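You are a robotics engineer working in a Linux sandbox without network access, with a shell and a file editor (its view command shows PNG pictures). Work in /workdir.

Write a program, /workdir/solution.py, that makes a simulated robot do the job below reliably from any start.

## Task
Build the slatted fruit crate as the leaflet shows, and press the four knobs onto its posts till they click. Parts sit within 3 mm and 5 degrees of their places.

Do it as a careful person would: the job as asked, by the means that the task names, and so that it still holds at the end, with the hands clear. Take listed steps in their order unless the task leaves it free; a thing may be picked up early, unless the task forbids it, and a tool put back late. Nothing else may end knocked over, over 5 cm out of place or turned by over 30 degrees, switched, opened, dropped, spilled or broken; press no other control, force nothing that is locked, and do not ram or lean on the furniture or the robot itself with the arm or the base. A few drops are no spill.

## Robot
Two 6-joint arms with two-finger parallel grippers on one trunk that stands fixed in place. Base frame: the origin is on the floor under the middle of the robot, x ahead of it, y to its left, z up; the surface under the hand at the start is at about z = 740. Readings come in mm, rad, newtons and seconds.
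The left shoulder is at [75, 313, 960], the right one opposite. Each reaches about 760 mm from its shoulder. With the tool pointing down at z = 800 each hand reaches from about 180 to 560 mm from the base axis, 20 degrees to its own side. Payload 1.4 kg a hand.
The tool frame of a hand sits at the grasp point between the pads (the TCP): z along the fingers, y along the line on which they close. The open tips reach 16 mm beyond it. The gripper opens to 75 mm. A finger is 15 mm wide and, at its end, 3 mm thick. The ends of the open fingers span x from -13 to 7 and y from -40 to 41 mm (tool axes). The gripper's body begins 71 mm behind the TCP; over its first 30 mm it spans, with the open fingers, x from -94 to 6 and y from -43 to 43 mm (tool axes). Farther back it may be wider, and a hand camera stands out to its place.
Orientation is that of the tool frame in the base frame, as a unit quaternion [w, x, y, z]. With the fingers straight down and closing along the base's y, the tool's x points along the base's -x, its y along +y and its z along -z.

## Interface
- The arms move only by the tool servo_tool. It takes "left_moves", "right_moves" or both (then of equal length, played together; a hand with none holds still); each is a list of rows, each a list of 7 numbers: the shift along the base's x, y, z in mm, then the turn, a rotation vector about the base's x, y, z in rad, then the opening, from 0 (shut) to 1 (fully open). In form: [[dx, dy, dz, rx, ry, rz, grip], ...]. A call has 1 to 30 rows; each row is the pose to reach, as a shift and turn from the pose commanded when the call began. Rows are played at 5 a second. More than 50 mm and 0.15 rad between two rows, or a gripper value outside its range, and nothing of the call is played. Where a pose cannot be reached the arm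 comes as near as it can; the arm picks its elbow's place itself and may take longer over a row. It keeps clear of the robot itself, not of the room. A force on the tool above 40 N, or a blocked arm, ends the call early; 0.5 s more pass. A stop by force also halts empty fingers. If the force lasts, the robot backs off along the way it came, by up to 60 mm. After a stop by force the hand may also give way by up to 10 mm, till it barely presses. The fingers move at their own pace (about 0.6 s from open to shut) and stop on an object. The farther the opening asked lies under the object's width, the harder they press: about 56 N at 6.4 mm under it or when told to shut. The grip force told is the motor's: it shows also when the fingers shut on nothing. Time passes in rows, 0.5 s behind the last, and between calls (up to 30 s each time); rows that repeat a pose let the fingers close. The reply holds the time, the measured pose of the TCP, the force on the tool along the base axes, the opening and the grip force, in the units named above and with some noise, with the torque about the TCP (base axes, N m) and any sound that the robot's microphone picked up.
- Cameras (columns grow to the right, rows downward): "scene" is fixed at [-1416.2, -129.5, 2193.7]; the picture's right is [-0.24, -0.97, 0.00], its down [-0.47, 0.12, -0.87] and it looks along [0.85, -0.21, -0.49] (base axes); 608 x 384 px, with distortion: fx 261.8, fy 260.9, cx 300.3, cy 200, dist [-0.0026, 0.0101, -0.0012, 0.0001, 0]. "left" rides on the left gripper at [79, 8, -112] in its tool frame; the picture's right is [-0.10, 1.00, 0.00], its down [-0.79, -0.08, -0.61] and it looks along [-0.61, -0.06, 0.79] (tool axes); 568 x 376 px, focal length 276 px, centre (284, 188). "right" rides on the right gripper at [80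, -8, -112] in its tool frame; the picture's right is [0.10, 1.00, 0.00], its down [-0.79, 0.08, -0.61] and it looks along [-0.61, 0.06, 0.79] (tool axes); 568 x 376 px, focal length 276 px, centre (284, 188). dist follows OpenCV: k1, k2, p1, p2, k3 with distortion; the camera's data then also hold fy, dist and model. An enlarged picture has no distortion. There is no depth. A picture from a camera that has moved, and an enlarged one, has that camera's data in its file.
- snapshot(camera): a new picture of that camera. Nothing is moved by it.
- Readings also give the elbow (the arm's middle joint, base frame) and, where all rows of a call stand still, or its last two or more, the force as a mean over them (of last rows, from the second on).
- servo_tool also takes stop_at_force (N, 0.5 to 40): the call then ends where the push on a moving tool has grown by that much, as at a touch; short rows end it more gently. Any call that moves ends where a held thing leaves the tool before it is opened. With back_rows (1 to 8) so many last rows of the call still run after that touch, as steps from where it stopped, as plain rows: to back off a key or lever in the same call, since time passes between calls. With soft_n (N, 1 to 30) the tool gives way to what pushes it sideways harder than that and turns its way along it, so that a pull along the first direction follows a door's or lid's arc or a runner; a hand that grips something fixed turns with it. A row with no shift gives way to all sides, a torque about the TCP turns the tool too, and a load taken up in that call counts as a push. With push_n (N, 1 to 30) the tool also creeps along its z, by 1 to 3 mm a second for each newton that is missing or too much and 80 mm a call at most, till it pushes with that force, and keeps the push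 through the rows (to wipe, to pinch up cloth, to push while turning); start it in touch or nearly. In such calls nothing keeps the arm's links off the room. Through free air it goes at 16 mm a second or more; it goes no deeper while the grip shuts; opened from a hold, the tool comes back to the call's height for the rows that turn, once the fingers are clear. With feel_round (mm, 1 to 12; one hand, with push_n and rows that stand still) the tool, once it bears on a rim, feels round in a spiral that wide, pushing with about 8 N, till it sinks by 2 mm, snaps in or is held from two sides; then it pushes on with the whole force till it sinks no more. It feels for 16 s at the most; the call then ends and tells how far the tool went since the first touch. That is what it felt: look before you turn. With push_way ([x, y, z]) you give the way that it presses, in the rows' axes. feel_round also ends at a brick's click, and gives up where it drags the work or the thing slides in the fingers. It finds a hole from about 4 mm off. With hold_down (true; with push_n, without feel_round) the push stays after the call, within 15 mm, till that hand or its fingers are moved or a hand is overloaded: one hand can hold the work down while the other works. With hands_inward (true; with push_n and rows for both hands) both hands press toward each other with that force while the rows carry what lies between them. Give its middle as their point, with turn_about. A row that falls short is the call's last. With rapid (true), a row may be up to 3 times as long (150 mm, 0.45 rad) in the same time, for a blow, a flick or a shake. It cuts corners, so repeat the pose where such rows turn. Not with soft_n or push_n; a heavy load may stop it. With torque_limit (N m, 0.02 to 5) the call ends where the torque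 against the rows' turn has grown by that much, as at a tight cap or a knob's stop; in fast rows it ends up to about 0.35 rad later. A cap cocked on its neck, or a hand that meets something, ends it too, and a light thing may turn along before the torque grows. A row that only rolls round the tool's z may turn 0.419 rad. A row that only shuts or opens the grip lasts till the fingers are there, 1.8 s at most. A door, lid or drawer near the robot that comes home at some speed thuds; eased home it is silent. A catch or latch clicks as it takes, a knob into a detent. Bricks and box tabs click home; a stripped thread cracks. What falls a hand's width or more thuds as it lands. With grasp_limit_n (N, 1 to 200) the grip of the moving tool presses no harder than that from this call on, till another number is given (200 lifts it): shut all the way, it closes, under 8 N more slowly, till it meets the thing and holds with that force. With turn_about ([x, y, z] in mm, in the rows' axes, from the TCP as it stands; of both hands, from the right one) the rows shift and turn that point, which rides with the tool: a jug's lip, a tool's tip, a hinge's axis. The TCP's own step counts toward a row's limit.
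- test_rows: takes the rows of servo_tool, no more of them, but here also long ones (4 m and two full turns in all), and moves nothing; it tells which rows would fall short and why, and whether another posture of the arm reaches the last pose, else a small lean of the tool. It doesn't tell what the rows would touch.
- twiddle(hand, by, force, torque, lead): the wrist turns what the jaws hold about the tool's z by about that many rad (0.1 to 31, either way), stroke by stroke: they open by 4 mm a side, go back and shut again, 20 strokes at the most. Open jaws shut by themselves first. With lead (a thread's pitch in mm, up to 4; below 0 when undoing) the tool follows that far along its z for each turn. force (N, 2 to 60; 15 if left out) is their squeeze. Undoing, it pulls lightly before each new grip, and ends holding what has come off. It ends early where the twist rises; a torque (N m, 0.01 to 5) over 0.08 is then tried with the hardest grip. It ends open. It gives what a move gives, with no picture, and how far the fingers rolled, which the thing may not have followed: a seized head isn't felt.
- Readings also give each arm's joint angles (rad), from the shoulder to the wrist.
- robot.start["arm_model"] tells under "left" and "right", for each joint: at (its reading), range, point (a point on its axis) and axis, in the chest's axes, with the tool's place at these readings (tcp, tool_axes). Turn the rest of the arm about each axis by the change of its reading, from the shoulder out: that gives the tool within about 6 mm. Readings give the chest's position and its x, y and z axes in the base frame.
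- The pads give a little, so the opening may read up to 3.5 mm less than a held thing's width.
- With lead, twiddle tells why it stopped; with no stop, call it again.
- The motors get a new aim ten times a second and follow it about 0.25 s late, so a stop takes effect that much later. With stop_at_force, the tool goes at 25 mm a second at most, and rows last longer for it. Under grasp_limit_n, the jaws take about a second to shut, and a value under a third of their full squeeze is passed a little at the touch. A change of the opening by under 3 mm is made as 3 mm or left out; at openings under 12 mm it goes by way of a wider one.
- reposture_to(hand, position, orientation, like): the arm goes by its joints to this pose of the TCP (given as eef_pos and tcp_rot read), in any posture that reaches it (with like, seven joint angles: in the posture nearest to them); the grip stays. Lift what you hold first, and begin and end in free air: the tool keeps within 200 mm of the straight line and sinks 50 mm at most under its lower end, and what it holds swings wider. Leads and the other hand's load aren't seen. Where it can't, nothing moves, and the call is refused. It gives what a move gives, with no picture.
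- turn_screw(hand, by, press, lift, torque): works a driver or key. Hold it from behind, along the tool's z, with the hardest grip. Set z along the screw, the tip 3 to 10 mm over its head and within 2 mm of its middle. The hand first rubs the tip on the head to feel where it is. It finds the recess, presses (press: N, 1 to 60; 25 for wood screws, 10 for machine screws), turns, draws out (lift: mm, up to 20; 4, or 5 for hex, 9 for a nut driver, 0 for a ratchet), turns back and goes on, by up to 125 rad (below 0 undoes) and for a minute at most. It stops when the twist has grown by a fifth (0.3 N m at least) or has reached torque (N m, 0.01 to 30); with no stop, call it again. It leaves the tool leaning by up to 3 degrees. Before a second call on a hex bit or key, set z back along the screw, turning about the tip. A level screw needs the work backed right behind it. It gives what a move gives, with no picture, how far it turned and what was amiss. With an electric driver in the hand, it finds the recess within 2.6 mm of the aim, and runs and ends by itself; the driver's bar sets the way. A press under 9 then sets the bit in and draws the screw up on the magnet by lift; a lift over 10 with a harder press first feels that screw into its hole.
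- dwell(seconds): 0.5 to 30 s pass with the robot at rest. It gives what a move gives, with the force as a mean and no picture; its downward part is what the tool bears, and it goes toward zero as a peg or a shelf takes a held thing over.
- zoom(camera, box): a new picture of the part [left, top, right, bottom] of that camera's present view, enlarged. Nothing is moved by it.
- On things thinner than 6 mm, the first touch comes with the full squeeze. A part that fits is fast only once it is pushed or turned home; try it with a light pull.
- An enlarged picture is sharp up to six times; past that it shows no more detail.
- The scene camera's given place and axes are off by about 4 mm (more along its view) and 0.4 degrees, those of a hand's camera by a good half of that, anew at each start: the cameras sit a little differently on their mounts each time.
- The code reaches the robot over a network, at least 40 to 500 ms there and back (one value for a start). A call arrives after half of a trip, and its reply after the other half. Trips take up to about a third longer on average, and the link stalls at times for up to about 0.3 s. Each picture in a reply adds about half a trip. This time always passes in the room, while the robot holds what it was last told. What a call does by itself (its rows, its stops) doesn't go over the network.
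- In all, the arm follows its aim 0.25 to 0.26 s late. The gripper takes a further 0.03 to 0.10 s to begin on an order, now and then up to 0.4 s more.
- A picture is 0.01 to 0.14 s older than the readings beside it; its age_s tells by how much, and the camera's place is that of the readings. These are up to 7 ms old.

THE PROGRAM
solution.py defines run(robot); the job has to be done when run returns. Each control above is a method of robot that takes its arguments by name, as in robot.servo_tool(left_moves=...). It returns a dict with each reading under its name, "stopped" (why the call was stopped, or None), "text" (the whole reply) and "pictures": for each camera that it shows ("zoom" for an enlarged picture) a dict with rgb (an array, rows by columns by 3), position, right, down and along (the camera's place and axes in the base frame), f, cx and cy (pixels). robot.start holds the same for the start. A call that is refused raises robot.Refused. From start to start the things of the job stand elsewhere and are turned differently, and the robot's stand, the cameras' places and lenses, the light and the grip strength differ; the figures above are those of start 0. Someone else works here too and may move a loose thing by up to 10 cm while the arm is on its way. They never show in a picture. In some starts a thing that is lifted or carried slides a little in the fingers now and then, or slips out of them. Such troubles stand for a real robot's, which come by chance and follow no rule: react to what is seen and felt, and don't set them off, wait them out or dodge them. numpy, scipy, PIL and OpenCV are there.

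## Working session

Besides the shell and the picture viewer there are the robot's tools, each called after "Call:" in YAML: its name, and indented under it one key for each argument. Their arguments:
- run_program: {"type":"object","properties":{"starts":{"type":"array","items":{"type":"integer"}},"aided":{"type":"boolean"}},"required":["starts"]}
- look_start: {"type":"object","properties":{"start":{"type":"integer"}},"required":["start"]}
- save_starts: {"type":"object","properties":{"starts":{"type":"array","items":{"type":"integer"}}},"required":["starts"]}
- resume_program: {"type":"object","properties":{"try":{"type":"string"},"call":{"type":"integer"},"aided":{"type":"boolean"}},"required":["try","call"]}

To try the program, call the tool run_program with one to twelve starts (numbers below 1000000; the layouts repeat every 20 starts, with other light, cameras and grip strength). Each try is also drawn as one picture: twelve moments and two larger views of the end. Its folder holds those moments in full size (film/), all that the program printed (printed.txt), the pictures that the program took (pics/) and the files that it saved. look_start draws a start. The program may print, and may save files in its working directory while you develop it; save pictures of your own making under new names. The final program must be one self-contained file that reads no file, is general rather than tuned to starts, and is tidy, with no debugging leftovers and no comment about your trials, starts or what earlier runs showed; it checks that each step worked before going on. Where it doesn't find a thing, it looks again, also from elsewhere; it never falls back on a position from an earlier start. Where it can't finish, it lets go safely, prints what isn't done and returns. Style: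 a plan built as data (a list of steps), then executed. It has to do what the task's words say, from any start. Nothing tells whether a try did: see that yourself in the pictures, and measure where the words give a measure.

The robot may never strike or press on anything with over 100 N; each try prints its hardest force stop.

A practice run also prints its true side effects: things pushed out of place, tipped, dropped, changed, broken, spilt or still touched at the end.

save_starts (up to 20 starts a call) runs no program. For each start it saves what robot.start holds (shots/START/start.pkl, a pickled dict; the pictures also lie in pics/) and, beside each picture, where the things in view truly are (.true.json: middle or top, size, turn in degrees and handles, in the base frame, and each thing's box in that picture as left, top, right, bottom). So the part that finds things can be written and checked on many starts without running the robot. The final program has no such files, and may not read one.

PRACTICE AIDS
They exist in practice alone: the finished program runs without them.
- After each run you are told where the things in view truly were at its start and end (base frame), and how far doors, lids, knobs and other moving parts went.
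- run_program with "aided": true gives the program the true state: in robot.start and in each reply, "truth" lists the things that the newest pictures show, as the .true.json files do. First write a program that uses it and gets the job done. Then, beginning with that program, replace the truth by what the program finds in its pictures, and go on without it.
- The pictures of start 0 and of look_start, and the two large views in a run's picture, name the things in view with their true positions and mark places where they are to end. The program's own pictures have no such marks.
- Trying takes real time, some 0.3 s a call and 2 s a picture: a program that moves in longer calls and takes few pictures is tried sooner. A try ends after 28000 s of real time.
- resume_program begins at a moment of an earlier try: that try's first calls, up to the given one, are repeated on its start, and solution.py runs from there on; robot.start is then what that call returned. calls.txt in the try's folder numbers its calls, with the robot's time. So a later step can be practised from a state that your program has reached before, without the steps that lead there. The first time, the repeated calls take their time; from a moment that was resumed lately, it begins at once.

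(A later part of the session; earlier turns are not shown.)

```bash
cd /workdir && cat src/d_world.py
```

```text
# ---------------------------------------------------------------- the model of the table

FAR = 30.0  # clearances are told up to this
GRAZE = 2.0  # fingertips may come this much nearer to the table than to parts
CONTOUR, CREASE, RIM = range(3)
Edges = namedtuple("Edges", "owner point normal inside outside trust colour outline weight")
Support = namedtuple("Support", "length share")
UNSEEN = Support(0, 0)


def resting(shift, turn):
    """Uncertainty of a part that lies flat."""
    return np.array([shift, shift, 0.05, 2e-4, 2e-4, turn])


def in_hand(shift, turn):
    """Uncertainty of a part between the pads, which leave it free only in their plane."""
    return np.array([shift, 0.05 * shift, shift, 0.08 * turn, turn, 0.08 * turn])


def perched(part):
    """Uncertainty of a part that may have caught anywhere on its posts."""
    return np.array([2.0, 2.0, 25.0, 0.1, 0.1, 1e-3 if part.kind == "knob" else 0.04])


class World:
    """Kalman filter over the arms' errors and the parts' poses, fed by edges in pictures."""

    def __init__(self, arms, stock):
        self.arms, self.stock = arms, stock
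        sigma = []
        for thing in arms + stock:
            own = ARM_SIGMA if thing in arms else np.ones(6)
            thing.slot = len(sigma) + np.arange(len(own))
            sigma.extend(own)
        self.cov = np.diag(np.square(sigma))

    @property
    def parts(self):
        """The parts whose place is known."""
        return [p for p in self.stock if p.pose is not None and (p.parent not in self.stock or p.parent.pose is not None)]

    def put(self, part, parent, pose, sigma):
        part.parent, part.pose = parent, pose
        self.cov[part.slot], self.cov[:, part.slot] = 0, 0
        self.loosen(part, sigma)

    def put_as_seen(self, part, pose, arm, sigma):
        """Puts a part on the table where a camera has seen it, so that it shares that camera's error."""
        self.put(part, None, pose, sigma)
        twist, eye = self.jacobian(arm, of_camera=True), arm.camera()[:3, 3]
        ends = []
        for point in apply(pose, [(-50, 0, 0), (50, 0, 0)]):
            motion = twist[:3] + np.cross(twist[3:].T, point).T
            ends.append(motion - np.outer((point - eye) / (point - eye)[2], motion[2]))
        mix = np.eye(len(self.cov))
        mix[part.slot[:2]] += (ends[0] + ends[1])[:2] / 2
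        mix[part.slot[5]] += np.cross(UP, pose[:3, 0]) @ (ends[1] - ends[0]) / 100
        self.cov = mix @ self.cov @ mix.T

    def forget(self, part):
        part.last_pose, part.parent, part.pose = self.pose(part), None, None

    def on(self, parent):
        return [part for part in self.parts if part.parent is parent]

    def loosen(self, part, sigma):
        self.cov[part.slot, part.slot] += np.square(sigma)

    def arm_moved(self, arm, travel):
        """A joint that has turned sits anew in its play."""
        kept = np.exp(-np.abs(travel) / 0.05 - norm(travel) / 0.5)
        index = arm.slot[PLAY]
        arm.errors[PLAY] *= kept
        self.cov[index] *= kept[:, None]
        self.cov[:, index] *= kept
        self.cov[index, index] += ARM_SIGMA[PLAY] ** 2 * (1.01 - kept ** 2)

    def parent_pose(self, part):
        if part.parent is None:
            return np.eye(4)
        return part.parent.tool() if part.parent in self.arms else self.pose(part.parent)

    def pose(self, part):
        return self.parent_pose(part) @ part.pose

    def jacobian(self, thing, of_camera=False):
        """Twists of a part, a tool or a camera per unit of each unknown."""
        result = np.zeros((6, len(self.cov)))
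        if thing in self.arms:
            result[:, thing.slot] = thing.jacobian(of_camera)
        elif thing is not None:
            result = self.jacobian(thing.parent)
            result[:, thing.slot] = twists(self.parent_pose(thing)[:3, :3], self.pose(thing)[:3, 3])
        return result

    def shift(self, step):
        for arm in self.arms:
            arm.errors = arm.errors + step[arm.slot]
        for part in self.parts:
            part.pose = displaced(part.pose, step[part.slot])

    def save(self):
        return self.cov.copy(), [arm.errors.copy() for arm in self.arms], [(p, p.pose) for p in self.stock]

    def restore(self, saved):
        cov, errors, poses = saved
        self.cov = cov.copy()
        for arm, values in zip(self.arms, errors):
            arm.errors = values.copy()
        for part, pose in poses:
            part.pose = pose

    def clearances(self, tools, opening, load=None, ignore=(), planned=()):
        """For each tool pose, how far the hand and its load stay from the known and the planned parts.

        The load and the planned parts are pairs of a part and its pose.
        """
        bodies = [(solid, np.eye(4)) for solid in gripper_solids(opening) + CAMERA + [WRIST]]
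        if load:
            bodies += [(solid, load[1]) for solid in load[0].solids]
        corners = np.vstack([apply(pose, solid.corners) for solid, pose in bodies])
        others = [(p, self.pose(p)) for p in self.parts if p not in ignore and p.parent not in self.arms]
        others += planned
        cloud = np.vstack([apply(pose, p.cloud) for p, pose in others] + [np.zeros((0, 3))])
        obstacles = [(solid, inv(pose), apply(pose, solid.centre)) for p, pose in others for solid in p.solids]
        result = []
        for tool in tools:
            tips = apply(tool, corners)
            nearest = min(FAR, tips[:, 2].min() - TABLE_Z + GRAZE)
            around = cloud[((cloud > tips.min(0) - FAR) & (cloud < tips.max(0) + FAR)).all(1)]
            for solid, pose in bodies if len(around) else ():
                nearest = min(nearest, solid.clearance(apply(inv(tool @ pose), around)).min())
            low = tips[tips[:, 2] < TABLE_Z + POST_TOP + FAR]
            for solid, into, centre in obstacles if len(low) else ():
                if norm(centre - tool[:3, 3]) < solid.radius + 220:
                    nearest = min(nearest, solid.clearance(apply(into, low)).min())
            result.append(nearest)
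        return np.array(result)

    # -- what a camera should see

    def cast(self, camera, rays):
        """For rays in the camera's frame: distance, part number, colour and shade of what they meet."""
        distance, owner = np.full(len(rays), 1e4), np.full(len(rays), -1)
        colour, lit = np.zeros(len(rays), int), np.ones(len(rays))
        for number, part in enumerate(self.parts):
            pose = self.pose(part)
            view = inv(pose) @ camera
            local = rays @ view[:3, :3].T
            for solid in part.solids:
                reach, face = solid.hit(view[:3, 3], local)
                nearer = reach < distance
                distance[nearer], owner[nearer], colour[nearer] = reach[nearer], number, solid.colour
                lit[nearer] = solid.normals[face[nearer]] @ pose[2, :3]
        for part in self.on(self.stock[0]):
            at = apply(inv(self.pose(part)) @ camera, rays * distance[:, None])
            beneath = (np.abs(at[:, :2]) < part.size[:2] / 2 + 3).all(1) & (at[:, 2] < -part.size[2] / 2 - 2)
            lit[beneath & (owner >= 0)] = 0
        return distance, owner, colour, SHADES[colour] - 0.4 * (1 - lit)[:, None] * UP

    def blind(self, arm, picture):
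        """Masks of what the grippers hide: of all parts, and of the part in the hand."""
        scale = picture.f / 276
        tool, own = inv(arm.camera_in_tool()), gripper_solids(arm.opening)
        hidden = picture.cover(own, tool, 8 * scale)
        other = self.arms[1 - self.arms.index(arm)]
        hidden |= picture.cover(gripper_solids(other.opening) + [WRIST], inv(arm.camera()) @ other.tool(), 14 * scale)
        return hidden, picture.cover(own[:1], tool, 2 * scale)

    def explained(self, camera, picture):
        """Mask of the parts whose place is known."""
        mask = np.zeros(picture.size[::-1], bool)
        for part in self.parts:
            mask |= picture.cover(part.solids, inv(camera) @ self.pose(part), 2)
        return mask

    def facing_edges(self, part, eye):
        """A part's edge points as seen from eye: points, steps along the edge, steps inward, colour and kind."""
        groups = []
        for solid in (s for s in part.solids if s.colour != BLACK):
            facing = (solid.normals @ eye > solid.offsets)[solid.faces]
            for kind, show in (CONTOUR, facing[:, 0] != facing[:, 1]), (CREASE, facing.all(1) & solid.sharp):
                points = solid.points[show]
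                groups.append((points, solid.steps[show], 0.02 * (solid.centre - points), solid.colour, kind))
        if len(part.rims) and not isinstance(part.parent, Part):
            show = (eye[2] - part.rims[:, 0, 2]) * np.sign(part.rims[:, 0, 2]) > 0.25 * norm(eye)
            points, steps = part.rims[show, 0], part.rims[show, 1]
            groups.append((points, steps, 0.1 * (points * (1, 1, 0) - part.holes[(points[:, 0] > 0) * 1]), part.colour, RIM))
        points, steps, inward, colours, kinds = zip(*groups)
        counts = [len(group) for group in points]
        return np.vstack(points), np.vstack(steps), np.vstack(inward), np.repeat(colours, counts), np.repeat(kinds, counts)

    def edges(self, arm, picture, blind):
        """The model's edge points that this picture should show, with the shades on their two sides."""
        camera, found = arm.camera(), []
        for number, part in enumerate(self.parts):
            view = inv(camera) @ self.pose(part)
            points, steps, inward, colour, kind = self.facing_edges(part, inv(view)[:3, 3])
            at = apply(view, points)
            pixels = picture.project(at)
            step, inward = (picture.project(apply(view, points + way)) - pixels for way in (steps, inward))
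            normal = unit(step[:, ::-1] * (1, -1))
            normal *= np.where((normal * inward).sum(1) > 0, -1, 1)[:, None]
            stride = np.maximum(1, (3.5 // np.maximum(norm(step), 0.3)).astype(int))
            keep = (at[:, 2] > 30) & picture.contains(pixels, 4) & (np.arange(len(points)) % stride == 0)
            keep[keep] = ~blind[part.parent is arm][tuple(pixels[keep].astype(int).T[::-1])]
            found.append([column[keep] for column in (np.full(len(at), number), points, at, normal, colour, kind,
                                                      norm(step) * stride)])
        owner, point, at, normal, colour, kind, length = (np.concatenate(column) for column in zip(*found))
        pixels, depth, n = picture.project(at), norm(at), len(owner)
        probes = np.vstack([pixels - 1.5 * normal, pixels + 1.5 * normal])
        distance, met, met_colour, shade = self.cast(camera, picture.rays(probes))
        inside, outside, beyond = shade[:n], shade[n:], met_colour[n:]
        keep = (met[:n] == owner) & (met_colour[:n] == colour) & (np.abs(distance[:n] - depth) < 0.05 * depth)
        keep &= distance[n:] > 0.96 * depth
        alike = (beyond == colour) & (kind == CONTOUR)
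        outside[alike] -= 0.45 * UP
        outside[kind == RIM] -= 0.8 * UP
        trust = np.where((beyond == BACKGROUND)[:, None], (1, 1, 0.0), (1, 1, 0.4))
        if arm.load is not None:
            fingers = picture.cover(gripper_solids(arm.opening)[1:], inv(arm.camera_in_tool()), 2)
            by_finger = fingers[tuple(probes[n:].astype(int).T[::-1])]
            outside[by_finger], trust[by_finger], alike[by_finger] = SHADES[BLACK], (1, 1, 0.1), False
            keep &= ~by_finger | (arm.load.kind != "knob")
        keep &= (((outside - inside) ** 2 * trust).sum(1) > 0.02) & (~alike | (distance[n:] > depth + 6))
        outline = np.maximum(beyond, WOOD + (beyond > 0) * 1) != np.maximum(colour, BROWN)
        weight = np.minimum(length / 10, 1.0) * np.where(beyond == colour, 0.7, 1.0)
        return Edges(*(c[keep] for c in (owner, point, normal, inside, outside, trust, colour, outline, weight)))

    def linearise(self, arm, picture, edges):
        """The edge points' pixels and depths, and how the pixels move per unit of each unknown."""
        camera, own = arm.camera(), self.jacobian(arm, of_camera=True)
        at, motion = np.zeros((len(edges.owner), 3)), np.zeros((len(edges.owner), 3, len(self.cov)))
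        for number in np.unique(edges.owner):
            part, rows = self.parts[number], edges.owner == number
            points = apply(self.pose(part), edges.point[rows])
            twist = self.jacobian(part) - own
            at[rows] = apply(inv(camera), points)
            motion[rows] = camera[:3, :3].T @ (twist[:3] - cross_matrices(points) @ twist[3:])
        slopes = at[:, :2, None] / at[:, 2:, None]
        return picture.project(at), at[:, 2], (motion[:, :2] - slopes * motion[:, 2:]) * picture.f / at[:, 2:, None]

    # -- fitting

    def _search(self, motion, score):
        """A random search, from coarse to fine, for the change of the unknowns whose pixel shifts score best."""
        root = np.linalg.cholesky(self.cov)
        modes, sizes, mixes = np.linalg.svd(motion @ root, full_matrices=False)
        spreads = sizes / np.sqrt(len(motion))
        count = np.clip((spreads > 0.7).sum(), 1, 8)
        modes, random = (modes[:, :count] * sizes[:count]).T, np.random.default_rng(0)
        trials = np.vstack([np.zeros(count), 1.3 * random.normal(size=(3000, count))])
        for blur in (4.0, 4.0, 2.5, 2.5, 1.5):
            elite = trials[np.argsort((trials ** 2).sum(1) - score(trials @ modes, blur))[:30]]
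            steps = np.minimum(0.6, 0.45 * blur / spreads[:count]) * random.normal(size=(1000, count))
            trials = np.vstack([elite, elite[random.integers(30, size=1000)] + steps])
        return root @ mixes[:count].T @ elite[0]

    def _guesses(self, arm, picture, blind):
        """Starting points for a fit: no change, the best match of all edges, and that of the coloured areas."""
        edges = self.edges(arm, picture, blind)
        guesses = [np.zeros(len(self.cov))]
        if len(edges.owner) < 20:
            return guesses
        pixels, _, motion = self.linearise(arm, picture, edges)
        across = (motion * edges.normal[:, :, None]).sum(1)
        span, seen = 24, (~blind[0]).astype(np.float32)
        likeness = np.maximum(picture.profiles(edges, pixels, span)[1], 0) ** 2 * edges.weight[:, None]
        some = np.arange(len(pixels))[::1 + len(pixels) // 700]
        outline = np.flatnonzero(edges.outline)[::1 + edges.outline.sum() // 400]

        def edge_score(shifts, blur):
            smooth = cv2.GaussianBlur(likeness[some], (31, 1), 2 * blur - 2)
            return smooth[np.arange(len(some)), np.clip(2 * (shifts + span) + 0.5, 0, 4 * span).astype(int)].sum(1)

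        def area_score(shifts, blur):
            maps = np.stack([cv2.GaussianBlur(m * seen, (0, 0), blur) for m in picture.maps])
            maps /= cv2.GaussianBlur(seen, (0, 0), blur) + 0.02
            moved, step = pixels[outline] + shifts.reshape(len(shifts), -1, 2), blur * edges.normal[outline]
            inner, outer = (np.clip(moved + sign * step, 0, picture.size - 1).astype(int).T for sign in (-1, 1))
            colour = edges.colour[outline, None]
            return (maps[colour, inner[1], inner[0]] - maps[colour, outer[1], outer[0]]).sum(0)

        found = [self._search(across[some], edge_score)]
        if len(outline) >= 20:
            found.append(self._search(motion[outline].reshape(-1, len(self.cov)), area_score))
        for guess in found:
            if all(np.percentile(np.abs(across @ (guess - other)), 90) > 1.5 for other in guesses):
                guesses.append(guess)
        return guesses

    def _refine(self, arm, picture, blind, moved):
        """Fits the model's edges to the real ones from a guess. Gives a score and each part's support."""
        prior = np.linalg.inv(self.cov)
        self.shift(moved)
        for limit in (5.0, 4.0, 3.0, 2.0):
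            edges = self.edges(arm, picture, blind)
            if len(edges.owner) < 10:
                self.shift(-moved)
                return -np.inf, {}
            pixels, depth, motion = self.linearise(arm, picture, edges)
            rows = (motion * edges.normal[:, :, None]).sum(1)
            reach = np.clip(1.5 + 2.5 * np.sqrt((rows @ self.cov * rows).sum(1)), 2.0, limit)
            offset, quality = picture.find_edges(edges, pixels, reach)
            noise = np.hypot(0.35, 0.15 * picture.f / depth)
            step = np.zeros(len(prior))
            for width in (1.0, 0.6, 0.4, 0.3):
                inlier = 1 / (1 + ((offset - rows @ step) / np.maximum(1.6 * noise, width * reach)) ** 2) ** 2
                weight = edges.weight * inlier * np.clip(2.5 * quality - 0.5, 0, 1) / noise ** 2
                information = prior + rows.T * weight @ rows
                step = np.linalg.solve(information, rows.T @ (weight * offset) - prior @ moved)
            self.shift(step)
            moved = moved + step
        cov = np.linalg.inv(information)
        self.cov = (cov + cov.T) / 2
        good = (quality > 0.3) & (np.abs(offset - rows @ step) < 2.5 * noise + 0.3)
        length = edges.weight * 10 * depth / picture.f * np.where(edges.outline, 1.0, 0.4)
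        self.traces.append((edges, pixels + (rows @ step)[:, None] * edges.normal, offset - rows @ step, quality, good))  # DEV
        support = {}
        for number in np.unique(edges.owner):
            part, own = self.parts[number], edges.owner == number
            ends = own & (np.abs(edges.point[:, 0]) > part.size[0] / 2 - 28)
            zones = [own, ends] if part.kind in SLAT_LENGTH and length[ends].sum() > 60 else [own]
            support[part] = Support(length[own].sum(), min(np.average(good[z], weights=length[z]) for z in zones))
        return edges.weight @ (good * quality - 0.3) - 0.15 * moved @ prior @ moved, support

    def fit(self, arm, picture):
        """Fits the model to a picture. Gives each part's visible edge length and the share of it that was found."""
        if not self.parts:
            return {}
        self.traces = []  # DEV
        blind, before, results = self.blind(arm, picture), self.save(), []
        for guess in self._guesses(arm, picture, blind):
            self.restore(before)
            results.append((*self._refine(arm, picture, blind, guess), self.save()))
        _, support, after = max(results, key=lambda result: result[0])
        self.scores = np.array([r[0] for r in results]); self.trace = self.traces[min(self.scores.argmax(), len(self.traces) - 1)] if self.traces else None  # DEV
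        self.restore(after)
        return support

    def fit_fingertips(self, arm, pictures):
        """Finds how the camera sits on the gripper from where the open fingertips are in its pictures."""
        light = np.minimum(np.max([p.shades[..., 2] + 2 * norm(p.shades[..., :2]) for p in pictures], axis=0), 0.1)
        tips = grid([7.0], [-39.4, 39.4], [11.0])

        def expected(errors):
            return pictures[0].project(apply(inv(displaced(arm.mount, errors)), tips))

        found = []
        for corner in expected(np.zeros(6)).astype(int) - (22, 20):
            window = light[corner[1]:corner[1] + 48, corner[0]:corner[0] + 44]
            labels = cv2.connectedComponents((window < np.percentile(window[-12:], 20) / 2).astype(np.uint8))[1]
            finger = np.bincount(labels[-1], labels[-1] > 0).argmax()
            found.append(np.argwhere(labels == finger)[:60].mean(0)[::-1] + 0.5 + corner)
        now = expected(arm.errors[MOUNT])
        rows = np.zeros((4, len(self.cov)))
        for index, step in zip(arm.slot[MOUNT], 1e-4 * np.eye(6)):
            rows[:, index] = (expected(arm.errors[MOUNT] + step) - now).ravel() / 1e-4
        miss, spread = (found - now).ravel(), rows @ self.cov @ rows.T + 0.8 ** 2 * np.eye(4)
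        self.tipdev = np.array(found).ravel().round(1), miss.round(1), round(miss @ np.linalg.solve(spread, miss), 1)  # DEV
        if miss @ np.linalg.solve(spread, miss) > 25:
            return False
        gain = self.cov @ rows.T @ np.linalg.inv(spread)
        self.shift(gain @ miss)
        self.cov -= gain @ spread @ gain.T
        return True
```

```bash
cd /workdir && cat src/f_rig.py src/z_run.py
```

```text
# ---------------------------------------------------------------- moving and looking

FULL_OPENING = 75.0
REACH_MARGIN = 0.1


class Failure(Exception):
    """A step did not work."""


class Rig:
    """The robot and its model of the table. All poses are true ones, not readings."""

    def __init__(self, robot, stock):
        self.robot = robot
        self.arms = [Arm(hand, robot.start) for hand in HANDS]
        self.world = World(self.arms, stock)
        self.out = set(self.arms)

    def servo(self, arm, steps):
        """Plays rows of shifts and turns, takes in the readings and notices a load that has left the fingers."""
        rows = [[*map(float, step), arm.grip] for step in steps]
        try:
            reply = self.robot.servo_tool(**{arm.hand + "_moves": rows})
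        except self.robot.Refused as refusal:
            raise Failure(f"a move was refused ({refusal})") from refusal
        before = arm.angles
        for each in self.arms:
            each.read(reply)
        self.world.arm_moved(arm, arm.angles - before)
        if reply["stopped"] or "heard" in reply["text"]: note("stopped:", reply["stopped"], [l for l in reply["text"].splitlines() if "heard" in l])  # DEV
        for each in self.arms:
            if each.load and each.opening < 12:
                part, each.load = each.load, None
                self.world.forget(part)
                note("lost at", part.last_pose[:3, 3].round(0), level=0)  # DEV
                raise Failure(f"the {part} slipped out of the fingers")
        return reply

    def follow(self, arm, poses):
        """Takes the tool through poses, one row each."""
        readings = [arm.read_pose] + [arm.as_read(pose) for pose in poses]
        for first in range(0, len(poses), 24):
            steps = [difference(pose, readings[first]) for pose in readings[first + 1:first + 25]]
            reply = self.servo(arm, steps)
            if reply["stopped"]:
                break
        return reply

    def straight(self, arm, goal, step):
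        return self.follow(arm, line(arm.tool(), goal, step))

    def set_opening(self, arm, opening):
        arm.grip = opening / FULL_OPENING
        return self.servo(arm, np.zeros((3, 6)))

    @staticmethod
    def swing(arm, start, goal):
        """Poses from start to goal along which the joints turn evenly."""
        first, last = arm.solve(start)[0], arm.solve(goal)[0]
        for count in itertools.count(1):
            poses = [start] + [arm.chain(first + (last - first) * k / count)[0] for k in range(1, count)] + [goal]
            steps = np.array([difference(b, a) for a, b in zip(poses, poses[1:])])
            if norm(steps[:, :3]).max() < 35 and norm(steps[:, 3:]).max() < 0.12:
                return poses[1:]

    @staticmethod
    def drawn_in(arm, pose, height, radius):
        """A reachable pose like this one, at least so high and at most so far from the shoulder."""
        outward = (pose[:3, 3] - arm.shoulder) * (1, 1, 0)
        least = max(0, norm(outward) - radius)
        backs = np.r_[np.arange(least, least + 250, 10), np.arange(least, least - 150, -10)]
        poses = flat(*(-backs[:, None] * unit(outward)).T[:2], max(0, height - pose[2, 3]), 0) @ pose
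        return poses[np.minimum(arm.solve(poses)[1], REACH_MARGIN).argmax()]

    def travel(self, arm, goal):
        """Goes to goal by the lowest way that keeps clear of everything, with the other arm parked."""
        for other in self.out - {arm}:
            self.park(other)
        self.out.add(arm)
        self.route(arm, goal)

    def park(self, arm):
        self.route(arm, frame((230, arm.side * 400, 980), tool_down(arm.side * 0.6, 0.1)))
        self.out.discard(arm)

    @staticmethod
    def upward(arm, pose, height):
        """Poses straight up from pose, as near to that height as the arm reaches."""
        way = line(pose, raised(pose, max(0, height - pose[2, 3])), 14)
        return way[:1] + list(itertools.takewhile(lambda step: arm.solve(step)[1] > 0.03, way[1:]))

    def routes(self, arm, start, goal):
        """Ways from start to goal, each a list of legs, the quickest first."""
        if norm((goal - start)[:3, 3]) < 150 or not arm.load:
            yield [self.swing(arm, start, goal)]
        for steep, height, radius in itertools.product((False, True), (820, 870, 935, 970), (420, 330, 520)):
            out, back = (self.upward(arm, pose, height) if steep else [] for pose in (start, goal))
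            up, over = (self.drawn_in(arm, pose, height, radius) for pose in (start, goal))
            yield [out + line([start, *out][-1], up, 25), self.swing(arm, up, over),
                   line(over, [goal, *back][-1], 25) + [goal, *back][-2::-1]]

    def route(self, arm, goal):
        start, load = arm.tool(), arm.load and (arm.load, arm.load.pose)
        opening = max(arm.opening, round(arm.grip * FULL_OPENING))
        needed = min(20.0, self.world.clearances([start, goal], opening, load).min()) - 1.5
        best = -np.inf, None
        for legs in self.routes(arm, start, goal):
            poses = [start] + sum(legs, [])
            dense = [p for a, b in zip(poses, poses[1:]) for p in line(a, b, 14, 0.07)]
            best = max(best, (self.world.clearances(dense, opening, load).min(), legs), key=lambda pair: pair[0])
            if best[0] >= needed:
                break
        if best[0] < min(needed, 5.0):
            note("route", start[:3, 3], goal[:3, 3], self.world.clearances([start, goal], opening, load), best[0], level=0)  # DEV
            raise Failure("there is no free way for the arm")
        for leg in best[1]:
            if len(leg) > 1 or leg is best[1][-1] or norm(difference(leg[0], arm.tool())[:3]) > 5:
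                if self.follow(arm, leg)["stopped"]:
                    raise Failure("the arm was stopped on its way")

    def look(self, arm):
        """Brings the model up to date with a new picture: parts that are gone are forgotten, missing ones sought."""
        world, picture = self.world, Picture(self.robot.snapshot(camera=arm.hand)["pictures"][arm.hand])
        arm.read_pose = picture.read_pose @ inv(arm.mount)
        if arm.load:
            world.loosen(arm.load, in_hand(1.0, 0.015))
        before = world.save()
        camera = arm.camera()  # DEV
        support = world.fit(arm, picture)
        if self.amiss(support):
            note("amiss", {p: np.round(support[p], 2) for p in self.amiss(support)})  # DEV
            world.restore(before)
            world.arm_moved(arm, np.ones(6))
            for part in self.amiss(support):
                world.loosen(part, {None: resting(6.0, 0.04), arm: in_hand(12.0, 0.2)}.get(part.parent, perched(part)))
            support = self.fit_or_forget(arm, picture)
        support.update(self.seek(arm, picture))
        self.support = support
        note("look", arm.hand[0], difference(arm.camera(), camera)[:3].round(1), " ".join("%s%.0f" % (p.kind[0], 100 * s.share) for p, s in support.items() if s.length > 60), level=2)  # DEV
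        return picture

    @staticmethod
    def amiss(support):
        """The loose parts that the picture does not show where they should be; the crate counts with all it holds."""
        result = []
        for part in (p for p in support if p.seat is None):
            whole = [support[p] for p in support if p is part or (p.parent is part and p.seat)]
            length = sum(s.length for s in whole)
            if length > min(1.5 * part.size[0], 250) and sum(s.length * s.share for s in whole) < 0.5 * length:
                result.append(part)
        return result

    def fit_or_forget(self, arm, picture, new=()):
        before = self.world.save()
        support = self.world.fit(arm, picture)
        gone = [p for p in self.amiss(support) if p.parent not in self.arms]
        gone += [p for p in new if p not in gone and support.get(p, UNSEEN).share < (0.75 if p.kind == "knob" else 0.6)]
        if gone:
            note("gone", {p: np.round(support.get(p, 0), 2) for p in gone})  # DEV
            self.world.restore(before)
            for part in gone:
                self.world.forget(part)
            support = self.world.fit(arm, picture)
        return support

    def seek(self, arm, picture):
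        """Adds the missing parts that the picture shows."""
        world, support = self.world, {}
        for _, alike in itertools.groupby(world.stock, key=repr):
            missing = [part for part in alike if part.pose is None]
            if not missing:
                continue
            finder = Finder(world, arm, picture)
            poses = finder.find(missing[0])
            if not poses and missing[0].kind in SLAT_LENGTH and any(p.last_pose is not None for p in missing):
                poses = finder.find(missing[0], on_side=True)
            for part, pose in zip(missing, poses):
                world.put_as_seen(part, pose, arm, resting(4.0, 1e-3 if part.kind == "knob" else 0.04))
                note("found", part, pose[:3, 3].round(0), np.degrees(yaw_of(pose)).round(0), "on side" * int(pose[2, 2] < 0.5), level=2)  # DEV
            if poses:
                support = self.fit_or_forget(arm, picture, missing[:len(poses)])
        return support


def run(robot):
    builder = Builder(robot, PLAN)
    for number, step in enumerate(PLAN):
        if not builder.carry_out(step):
            builder.give_up()
            print("Not done: " + "; ".join(later.name for later in PLAN[number:]))
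            return
    print("The crate is built.")
```

```bash
cd /workdir && cat src/g_planner.py
```

```text
# ---------------------------------------------------------------- choosing grasps and places

WORK_OPENING = 38
PLAN_MARGIN = REACH_MARGIN + 0.04
Seat = namedtuple("Seat", "name kind colour pose")
Hold = namedtuple("Hold", "cost pose taking")
Grasp = namedtuple("Grasp", "arm part pose hold")


def hold_at(along, underside, tilt, lean=0.0, cost=0.0):
    """The tool's pose on a part, with the pads about `along` from its middle and the tips just above its underside.

    To reach farther the tool may lean sideways while taking the part, which then rolls into line with the pads.
    """
    pose = frame((along, 0, underside + 3.5 + 16 * np.cos(tilt) + 7 * np.sin(tilt)), tool_down(0, tilt))
    taking = frame(rotation=rot((lean, 0, 0))) @ pose
    if lean:
        lowest = min(apply(taking, solid.corners)[:, 2].min() for solid in gripper_solids(WORK_OPENING))
        taking = raised(taking, underside + 1 - lowest)
    return Hold(cost + 0.8 * tilt ** 2 + 4 * abs(lean), pose, taking)


def slat_holds(kind, choices):
    near_hole = HOLE_INSET - SLAT_LENGTH[kind] / 2
    return [hold_at(near_hole + gap, -SLAT_HEIGHT / 2, *angles, cost=abs(gap - 45) / 400) for gap, *angles in choices]


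def round_holds(underside, tilts=(0, 0.15, 0.3, 0.45, 0.6)):
    return [hold_at(np.cos(tilt) - 7 * np.sin(tilt), underside, tilt) for tilt in tilts]


# Holds that keep the near hole in view and let the gripper pass between the posts, and holds for mere carrying.
FITTING_HOLDS = {kind: slat_holds(kind, [(42, 0), (45, 0.15), (50, 0.3), (60, 0.45), (30, 0.1), (56, 0.15), (68, 0.6)])
                 for kind in SLAT_LENGTH}
FITTING_HOLDS["knob"] = round_holds(-KNOB_HEIGHT / 2)
CARRYING_HOLDS = {kind: slat_holds(kind, grid(np.arange(0, length - 60, 15), np.arange(-0.2, 0.9, 0.2),
                                              [0, -0.18, 0.18, -0.36, 0.36]))
                  for kind, length in SLAT_LENGTH.items()}
CARRYING_HOLDS["knob"] = round_holds(-KNOB_HEIGHT / 2, np.arange(-0.15, 0.95, 0.15))


def alike_poses(arm, kind, poses, count=9):
    """The same placings turned so that they look no different: end for end, or, for a knob, toward the arm."""
    if kind != "knob":
        return np.array([poses, poses @ flat(0, 0, 0, np.pi)])
    x, y, _ = np.moveaxis(poses[..., :3, 3] - arm.shoulder, -1, 0)
    turns = 0.4 * np.array([0, 1, -1, 2, -2, 3, -3, 4, -4])[:count]
    return np.array([poses @ flat(0, 0, 0, np.arctan2(y, x) - yaw_of(poses) + turn) for turn in turns])


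def margin_over(arm, tools, heights):
    return np.min([arm.solve(raised(tools, height))[1] for height in heights], axis=0)


def entry_height(seat):
    """How far above its seat a part's underside is level with the posts' tips."""
    return POST_TOP - seat.pose[2, 3] + (KNOB_HEIGHT if seat.kind == "knob" else SLAT_HEIGHT) / 2


def fits(part, seat):
    return (part.kind, part.colour) == (seat.kind, seat.colour)


def spine(part):
    return grid(np.linspace(-1, 1, 9) * (part.size[0] - part.size[1]) / 2, [0], [0])


def elbow_room(part):
    """How far from the crate a part's middle line must lie for the gripper to pass the walls built by its turn."""
    return 34 if part.colour == WOOD else 52


class Planner:
    """Decides which arm takes which part and how, and where parts and crate are to go."""

    def __init__(self, world, table):
        self.world, self.table, self.arms = world, table, world.arms
        self.crate = world.stock[0]

    def loose(self, seat=None):
        """The parts on the table, or those of them that fit a seat."""
        return [p for p in self.world.on(None) if p is not self.crate and (seat is None or fits(p, seat))]

    def is_clear(self, tool, ignore=(), planned=()):
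        """Whether the open gripper can come straight down to this pose."""
        stages = [[raised(tool, height) for height in heights] for heights in ((0,), (10, 20, 35, 55, 80, 105, 130))]
        return all(self.world.clearances(way, WORK_OPENING, None, ignore, planned).min() > 2.5 for way in stages)

    @staticmethod
    def reachable_grasps(part, pose, arm, holds):
        poses = alike_poses(arm, part.kind, pose)
        margins = margin_over(arm, poses[:, None] @ np.array([hold.taking for hold in holds]), (0, 35))
        costs = 0.01 * np.arange(len(poses))[:, None] + [hold.cost for hold in holds] + np.maximum(0, 0.2 - margins)
        return [(costs[i, k], Grasp(arm, part, poses[i], holds[k])) for i, k in np.argwhere(margins > REACH_MARGIN)]

    def clear_grasps(self, options, ignore=(), planned=()):
        return (grasp for _, grasp in sorted(options, key=lambda option: option[0])
                if self.is_clear(grasp.pose @ grasp.hold.taking, ignore, planned))

    def carrying_options(self, part):
        pose, holds = self.world.pose(part), CARRYING_HOLDS[part.kind]
        options = [option for arm in self.arms for option in self.reachable_grasps(part, pose, arm, holds)]
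        return sorted(options, key=lambda option: option[0])

    def can_take(self, arm, part):
        return bool(self.reachable_grasps(part, part.pose, arm, FITTING_HOLDS[part.kind]))

    def way_in(self, arm, seat, hold_pose, crate_pose=None, margin=REACH_MARGIN):
        """The seat, turned so that the arm can bring a part down onto it with this hold, or None."""
        crate_pose = self.crate.pose if crate_pose is None else crate_pose
        poses = alike_poses(arm, seat.kind, crate_pose @ seat.pose)
        margins = margin_over(arm, poses @ hold_pose, (0, entry_height(seat) + 12))
        best = np.argmax(np.minimum(margins, 0.2) - 0.001 * np.arange(len(poses)))
        return inv(crate_pose) @ poses[best] if margins[best] > margin else None

    def all_uses(self, thing):
        return list(itertools.product(self.arms, FITTING_HOLDS[thing.kind]))

    def uses(self, seat, crate_pose=None):
        """The arms and holds that can fill a seat."""
        return [(arm, hold) for arm, hold in self.all_uses(seat) if self.way_in(arm, seat, hold.pose, crate_pose) is not None]

    def fitting_grasp(self, seat):
        """The best grasp that takes a loose part straight to its seat, or None. Parts near the crate go first."""
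        options, uses = [], self.uses(seat)
        for part in self.loose(seat):
            if part.pose[2, 2] > 0.9:
                extra = norm(part.pose[:3, 3] - self.crate.pose[:3, 3]) / 1000
                extra += 0.3 * all(self.can_take(arm, part) for arm in self.arms) * (len({a for a, _ in uses}) > 1)
                options += [(cost + extra, grasp) for arm, hold in uses
                            for cost, grasp in self.reachable_grasps(part, part.pose, arm, [hold])]
        return next(self.clear_grasps(options), None)

    def spots(self, part, uses, zone=()):
        """Free poses on the table for a part, and how hard it is to take it from each for one of the uses."""
        turns = [0] if part.kind == "knob" else np.arange(12) * np.pi / 12
        x, y, yaw = grid(np.arange(200, 680, 10), np.arange(-760, 760, 10), turns).T
        poses = flat(x, y, TABLE_Z + part.size[2] / 2, yaw)
        taken = [outline(p, p.pose, 19) for p in self.loose() if p is not part] + list(zone)
        crate_pose = self.crate.last_pose if self.crate.pose is None else self.crate.pose
        taken.append(outline(self.crate, crate_pose, 12 if len(zone) else elbow_room(part) - 8))
        room = self.table.room(apply(poses, spine(part)), taken).min(1)
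        poses, room = poses[room > 14], room[room > 14]
        effort = np.full(len(poses), np.inf)
        for arm, hold in uses:
            margins = margin_over(arm, alike_poses(arm, part.kind, poses, 1) @ hold.pose, (0, 35)).max(0)
            effort = np.minimum(effort, np.where(margins > PLAN_MARGIN, hold.cost, np.inf))
        return poses, effort + np.maximum(0, 30 - room) / 60

    def free_spot(self, arm, part, hold_pose, start, poses, costs, uses, planned=()):
        """The cheapest of the poses where the arm can set the part down and one of the uses can take it, or None."""
        turned = alike_poses(arm, part.kind, poses, 3)
        costs = costs + norm(turned[..., :3, 3] - start[:3, 3]) / 600 + np.abs(wrap(yaw_of(turned) - yaw_of(start))) / 6
        costs[margin_over(arm, turned @ hold_pose, (0, 35)) < PLAN_MARGIN] = np.inf
        order, tried = np.argsort(costs, axis=None)[:np.isfinite(costs).sum()], []
        for spot in turned.reshape(-1, 4, 4)[order[:3000]]:
            if len(tried) < 40 and all(np.abs(spot - other)[:2] @ (60, 0, 0, 1) @ (1, 1) > 25 for other in tried):
                tried.append(spot)
                options = [o for user, hold in uses for o in self.reachable_grasps(part, spot, user, [hold])]
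                if self.is_clear(raised(spot @ hold_pose, 2), [part]) and any(self.clear_grasps(options, [part], planned)):
                    return spot
        return None

    def shift(self, part, uses, zone=(), planned=()):
        """A grasp and a spot outside the zone that bring a part to hand for one of the uses, or None."""
        grasps = list(itertools.islice(self.clear_grasps(self.carrying_options(part)), 8))
        for wanted in [uses] + [self.all_uses(part)] * bool(len(zone)):
            poses, effort = self.spots(part, wanted, zone)
            for grasp in grasps:
                spot = self.free_spot(grasp.arm, part, grasp.hold.pose, grasp.pose, poses, effort, wanted, planned)
                if spot is not None:
                    return grasp, spot
        return None

    # -- the crate's working place

    def building_effort(self, poses, seats, margins):
        """For each pose of the crate, how awkward it is to fill the seats there (inf if some are out of reach)."""
        total, efforts = np.zeros(len(poses)), {}
        for seat in seats:
            if (*seat.pose[:2, 3],) not in efforts:
                entry = poses @ raised(seat.pose, entry_height(seat) + 12)
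                efforts[(*seat.pose[:2, 3],)] = np.array([np.min([
                    np.where(arm.solve(alike_poses(arm, seat.kind, entry, 1) @ hold.pose)[1].max(0) > margins,
                             hold.cost, np.inf) for hold in FITTING_HOLDS[seat.kind][:5]], axis=0) for arm in self.arms])
        for _, alike in itertools.groupby(sorted(seats, key=lambda s: s[1:3]), key=lambda s: s[1:3]):
            alike = list(alike)
            effort = np.array([efforts[(*seat.pose[:2, 3],)] for seat in alike])
            total += effort.min(1).sum(0)
            for index, arm in enumerate(self.arms):
                out_of_reach = sum(not self.can_take(arm, part) for part in self.loose(alike[0]))
                total += 3 * np.maximum(0, np.isinf(effort[:, 1 - index]).sum(0) - len(alike) + out_of_reach)
        return total

    def crate_place(self, seats):
        """Where the crate is to stand, the zone it needs, and the first move that clears its way (or None)."""
        now = np.array([*self.crate.pose[:2, 3], yaw_of(self.crate.pose)])
        places = grid(np.arange(280, 660, 12), np.arange(-320, 321, 20), now[2] + np.radians(np.arange(-90, 91, 10)))
        feet = apply(flat(*places[:, :2].T, TABLE_Z, places[:, 2]), [(x, y, 0) for x, y in POSTS])
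        places = np.vstack([now, places[self.table.room(feet).min(1) > 18]])
        moves = np.arange(len(places)) > 0
        costs = self.building_effort(flat(*places[:, :2].T, TABLE_Z, places[:, 2]), seats,
                                     np.where(moves, PLAN_MARGIN, REACH_MARGIN + 0.01))
        costs += 1.2 * moves + norm((places - now) * (1, 1, 120)) / 500
        places, moves, costs = (values[np.isfinite(costs)] for values in (places, moves, costs))
        ways = now + np.linspace(0, 1, 13)[:, None, None] * (places - now)
        ways = flat(ways[..., 0], ways[..., 1], TABLE_Z, ways[..., 2])
        parts, into = self.loose(), np.linalg.inv(ways)
        in_way = np.zeros((len(parts), len(places)), bool)
        for row, part in zip(in_way, parts):
            local = apply(into, apply(part.pose, spine(part)))[..., :2]
            gaps = norm(np.maximum(np.abs(local) - self.crate.size[:2] / 2, 0)).min(2)
            row[:] = (gaps[-1] < elbow_room(part) - 6 * ~moves) | (moves & (gaps[1:].min(0) < 21))
        for index in np.argsort(costs + in_way.sum(0))[:240:4]:
            way = ways[:, index]
            blockers = [p for p, near in zip(parts, in_way[:, index]) if near or self.screened(p, way[-1], seats)]
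            shifts = self.clearing(way, blockers, seats)
            if shifts is not None and (not moves[index] or self.drag(way[-1])):
                note("crate place", places[index].round(2), "cost %.2f" % costs[index], blockers)  # DEV
                return way[-1] if moves[index] else None, shifts
        raise Failure("there is no room to work on the crate")

    def walls(self, part, crate_pose, seats):
        """The crate's parts as they will stand when the part's last seat is due, set back a little to be safe."""
        built = [p.seat for p in self.world.stock if p.seat] + seats[:max(i for i, s in enumerate(seats) if fits(part, s))]
        pose = frame((25, 0, 0)) @ crate_pose
        return [(self.crate, pose)] + [(next(p for p in self.world.stock if fits(p, s)), pose @ s.pose) for s in built]

    def screened(self, part, crate_pose, seats):
        """Whether the crate, standing there, will keep the hands from a part that lies beyond its middle."""
        x, y = part.pose[:2, 3] - crate_pose[:2, 3]
        if x < 0 or abs(y) > 300:
            return False
        easy = self.carrying_options(part)[:12]
        return not any(self.clear_grasps(easy, self.world.stock, self.walls(part, crate_pose, seats)))

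    def clearing(self, way, blockers, seats):
        """The grasps and spots that take the blockers out of the crate's way, or None if there is no room."""
        saved, shifts = self.world.save(), []
        for part in sorted(blockers, key=lambda p: -p.size[0]):
            zone = [outline(self.crate, pose, 16) for pose in way]
            zone.append(outline(self.crate, way[-1], elbow_room(part) - 6))
            seat = next(s for s in seats if fits(part, s))
            shifts.append(self.shift(part, self.uses(seat, way[-1]), zone, self.walls(part, way[-1], seats)))
            if shifts[-1] is None:
                break
            part.pose = shifts[-1][1]
        self.world.restore(saved)
        return None if None in shifts else shifts

    def drag(self, goal):
        """The arm, its hold on a post and the crate's poses for the longest pull toward goal, or None."""
        way = np.array([self.crate.pose] + line(self.crate.pose, goal, 7, 0.04))
        tops = [p.pose[2, 3] + SLAT_HEIGHT / 2 for p in self.world.on(self.crate) if p.kind != "knob"]
        bare = [post for post in POSTS if not any(
            p.kind == "knob" and norm(p.pose[:2, 3] - post) < 20 for p in self.world.on(self.crate))]
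        options = []
        for arm, post, hold in itertools.product(self.arms, bare, round_holds(max(tops + [90]))):
            holds = flat(*post, 0, np.arange(24) * np.pi / 12) @ hold.pose
            margins = margin_over(arm, way[:, None] @ holds, (0, 60))
            counts = np.cumprod(margins > REACH_MARGIN, axis=0).sum(0)
            options += [(-count + hold.cost - min(0.3, margins[:count, k].min()), arm, holds[k], way[:count])
                        for k, count in enumerate(counts) if count > min(4, len(way) - 1)]
        return next((option[1:] for option in sorted(options, key=lambda option: option[0])
                     if self.is_clear(way[0] @ option[2])), None)
```

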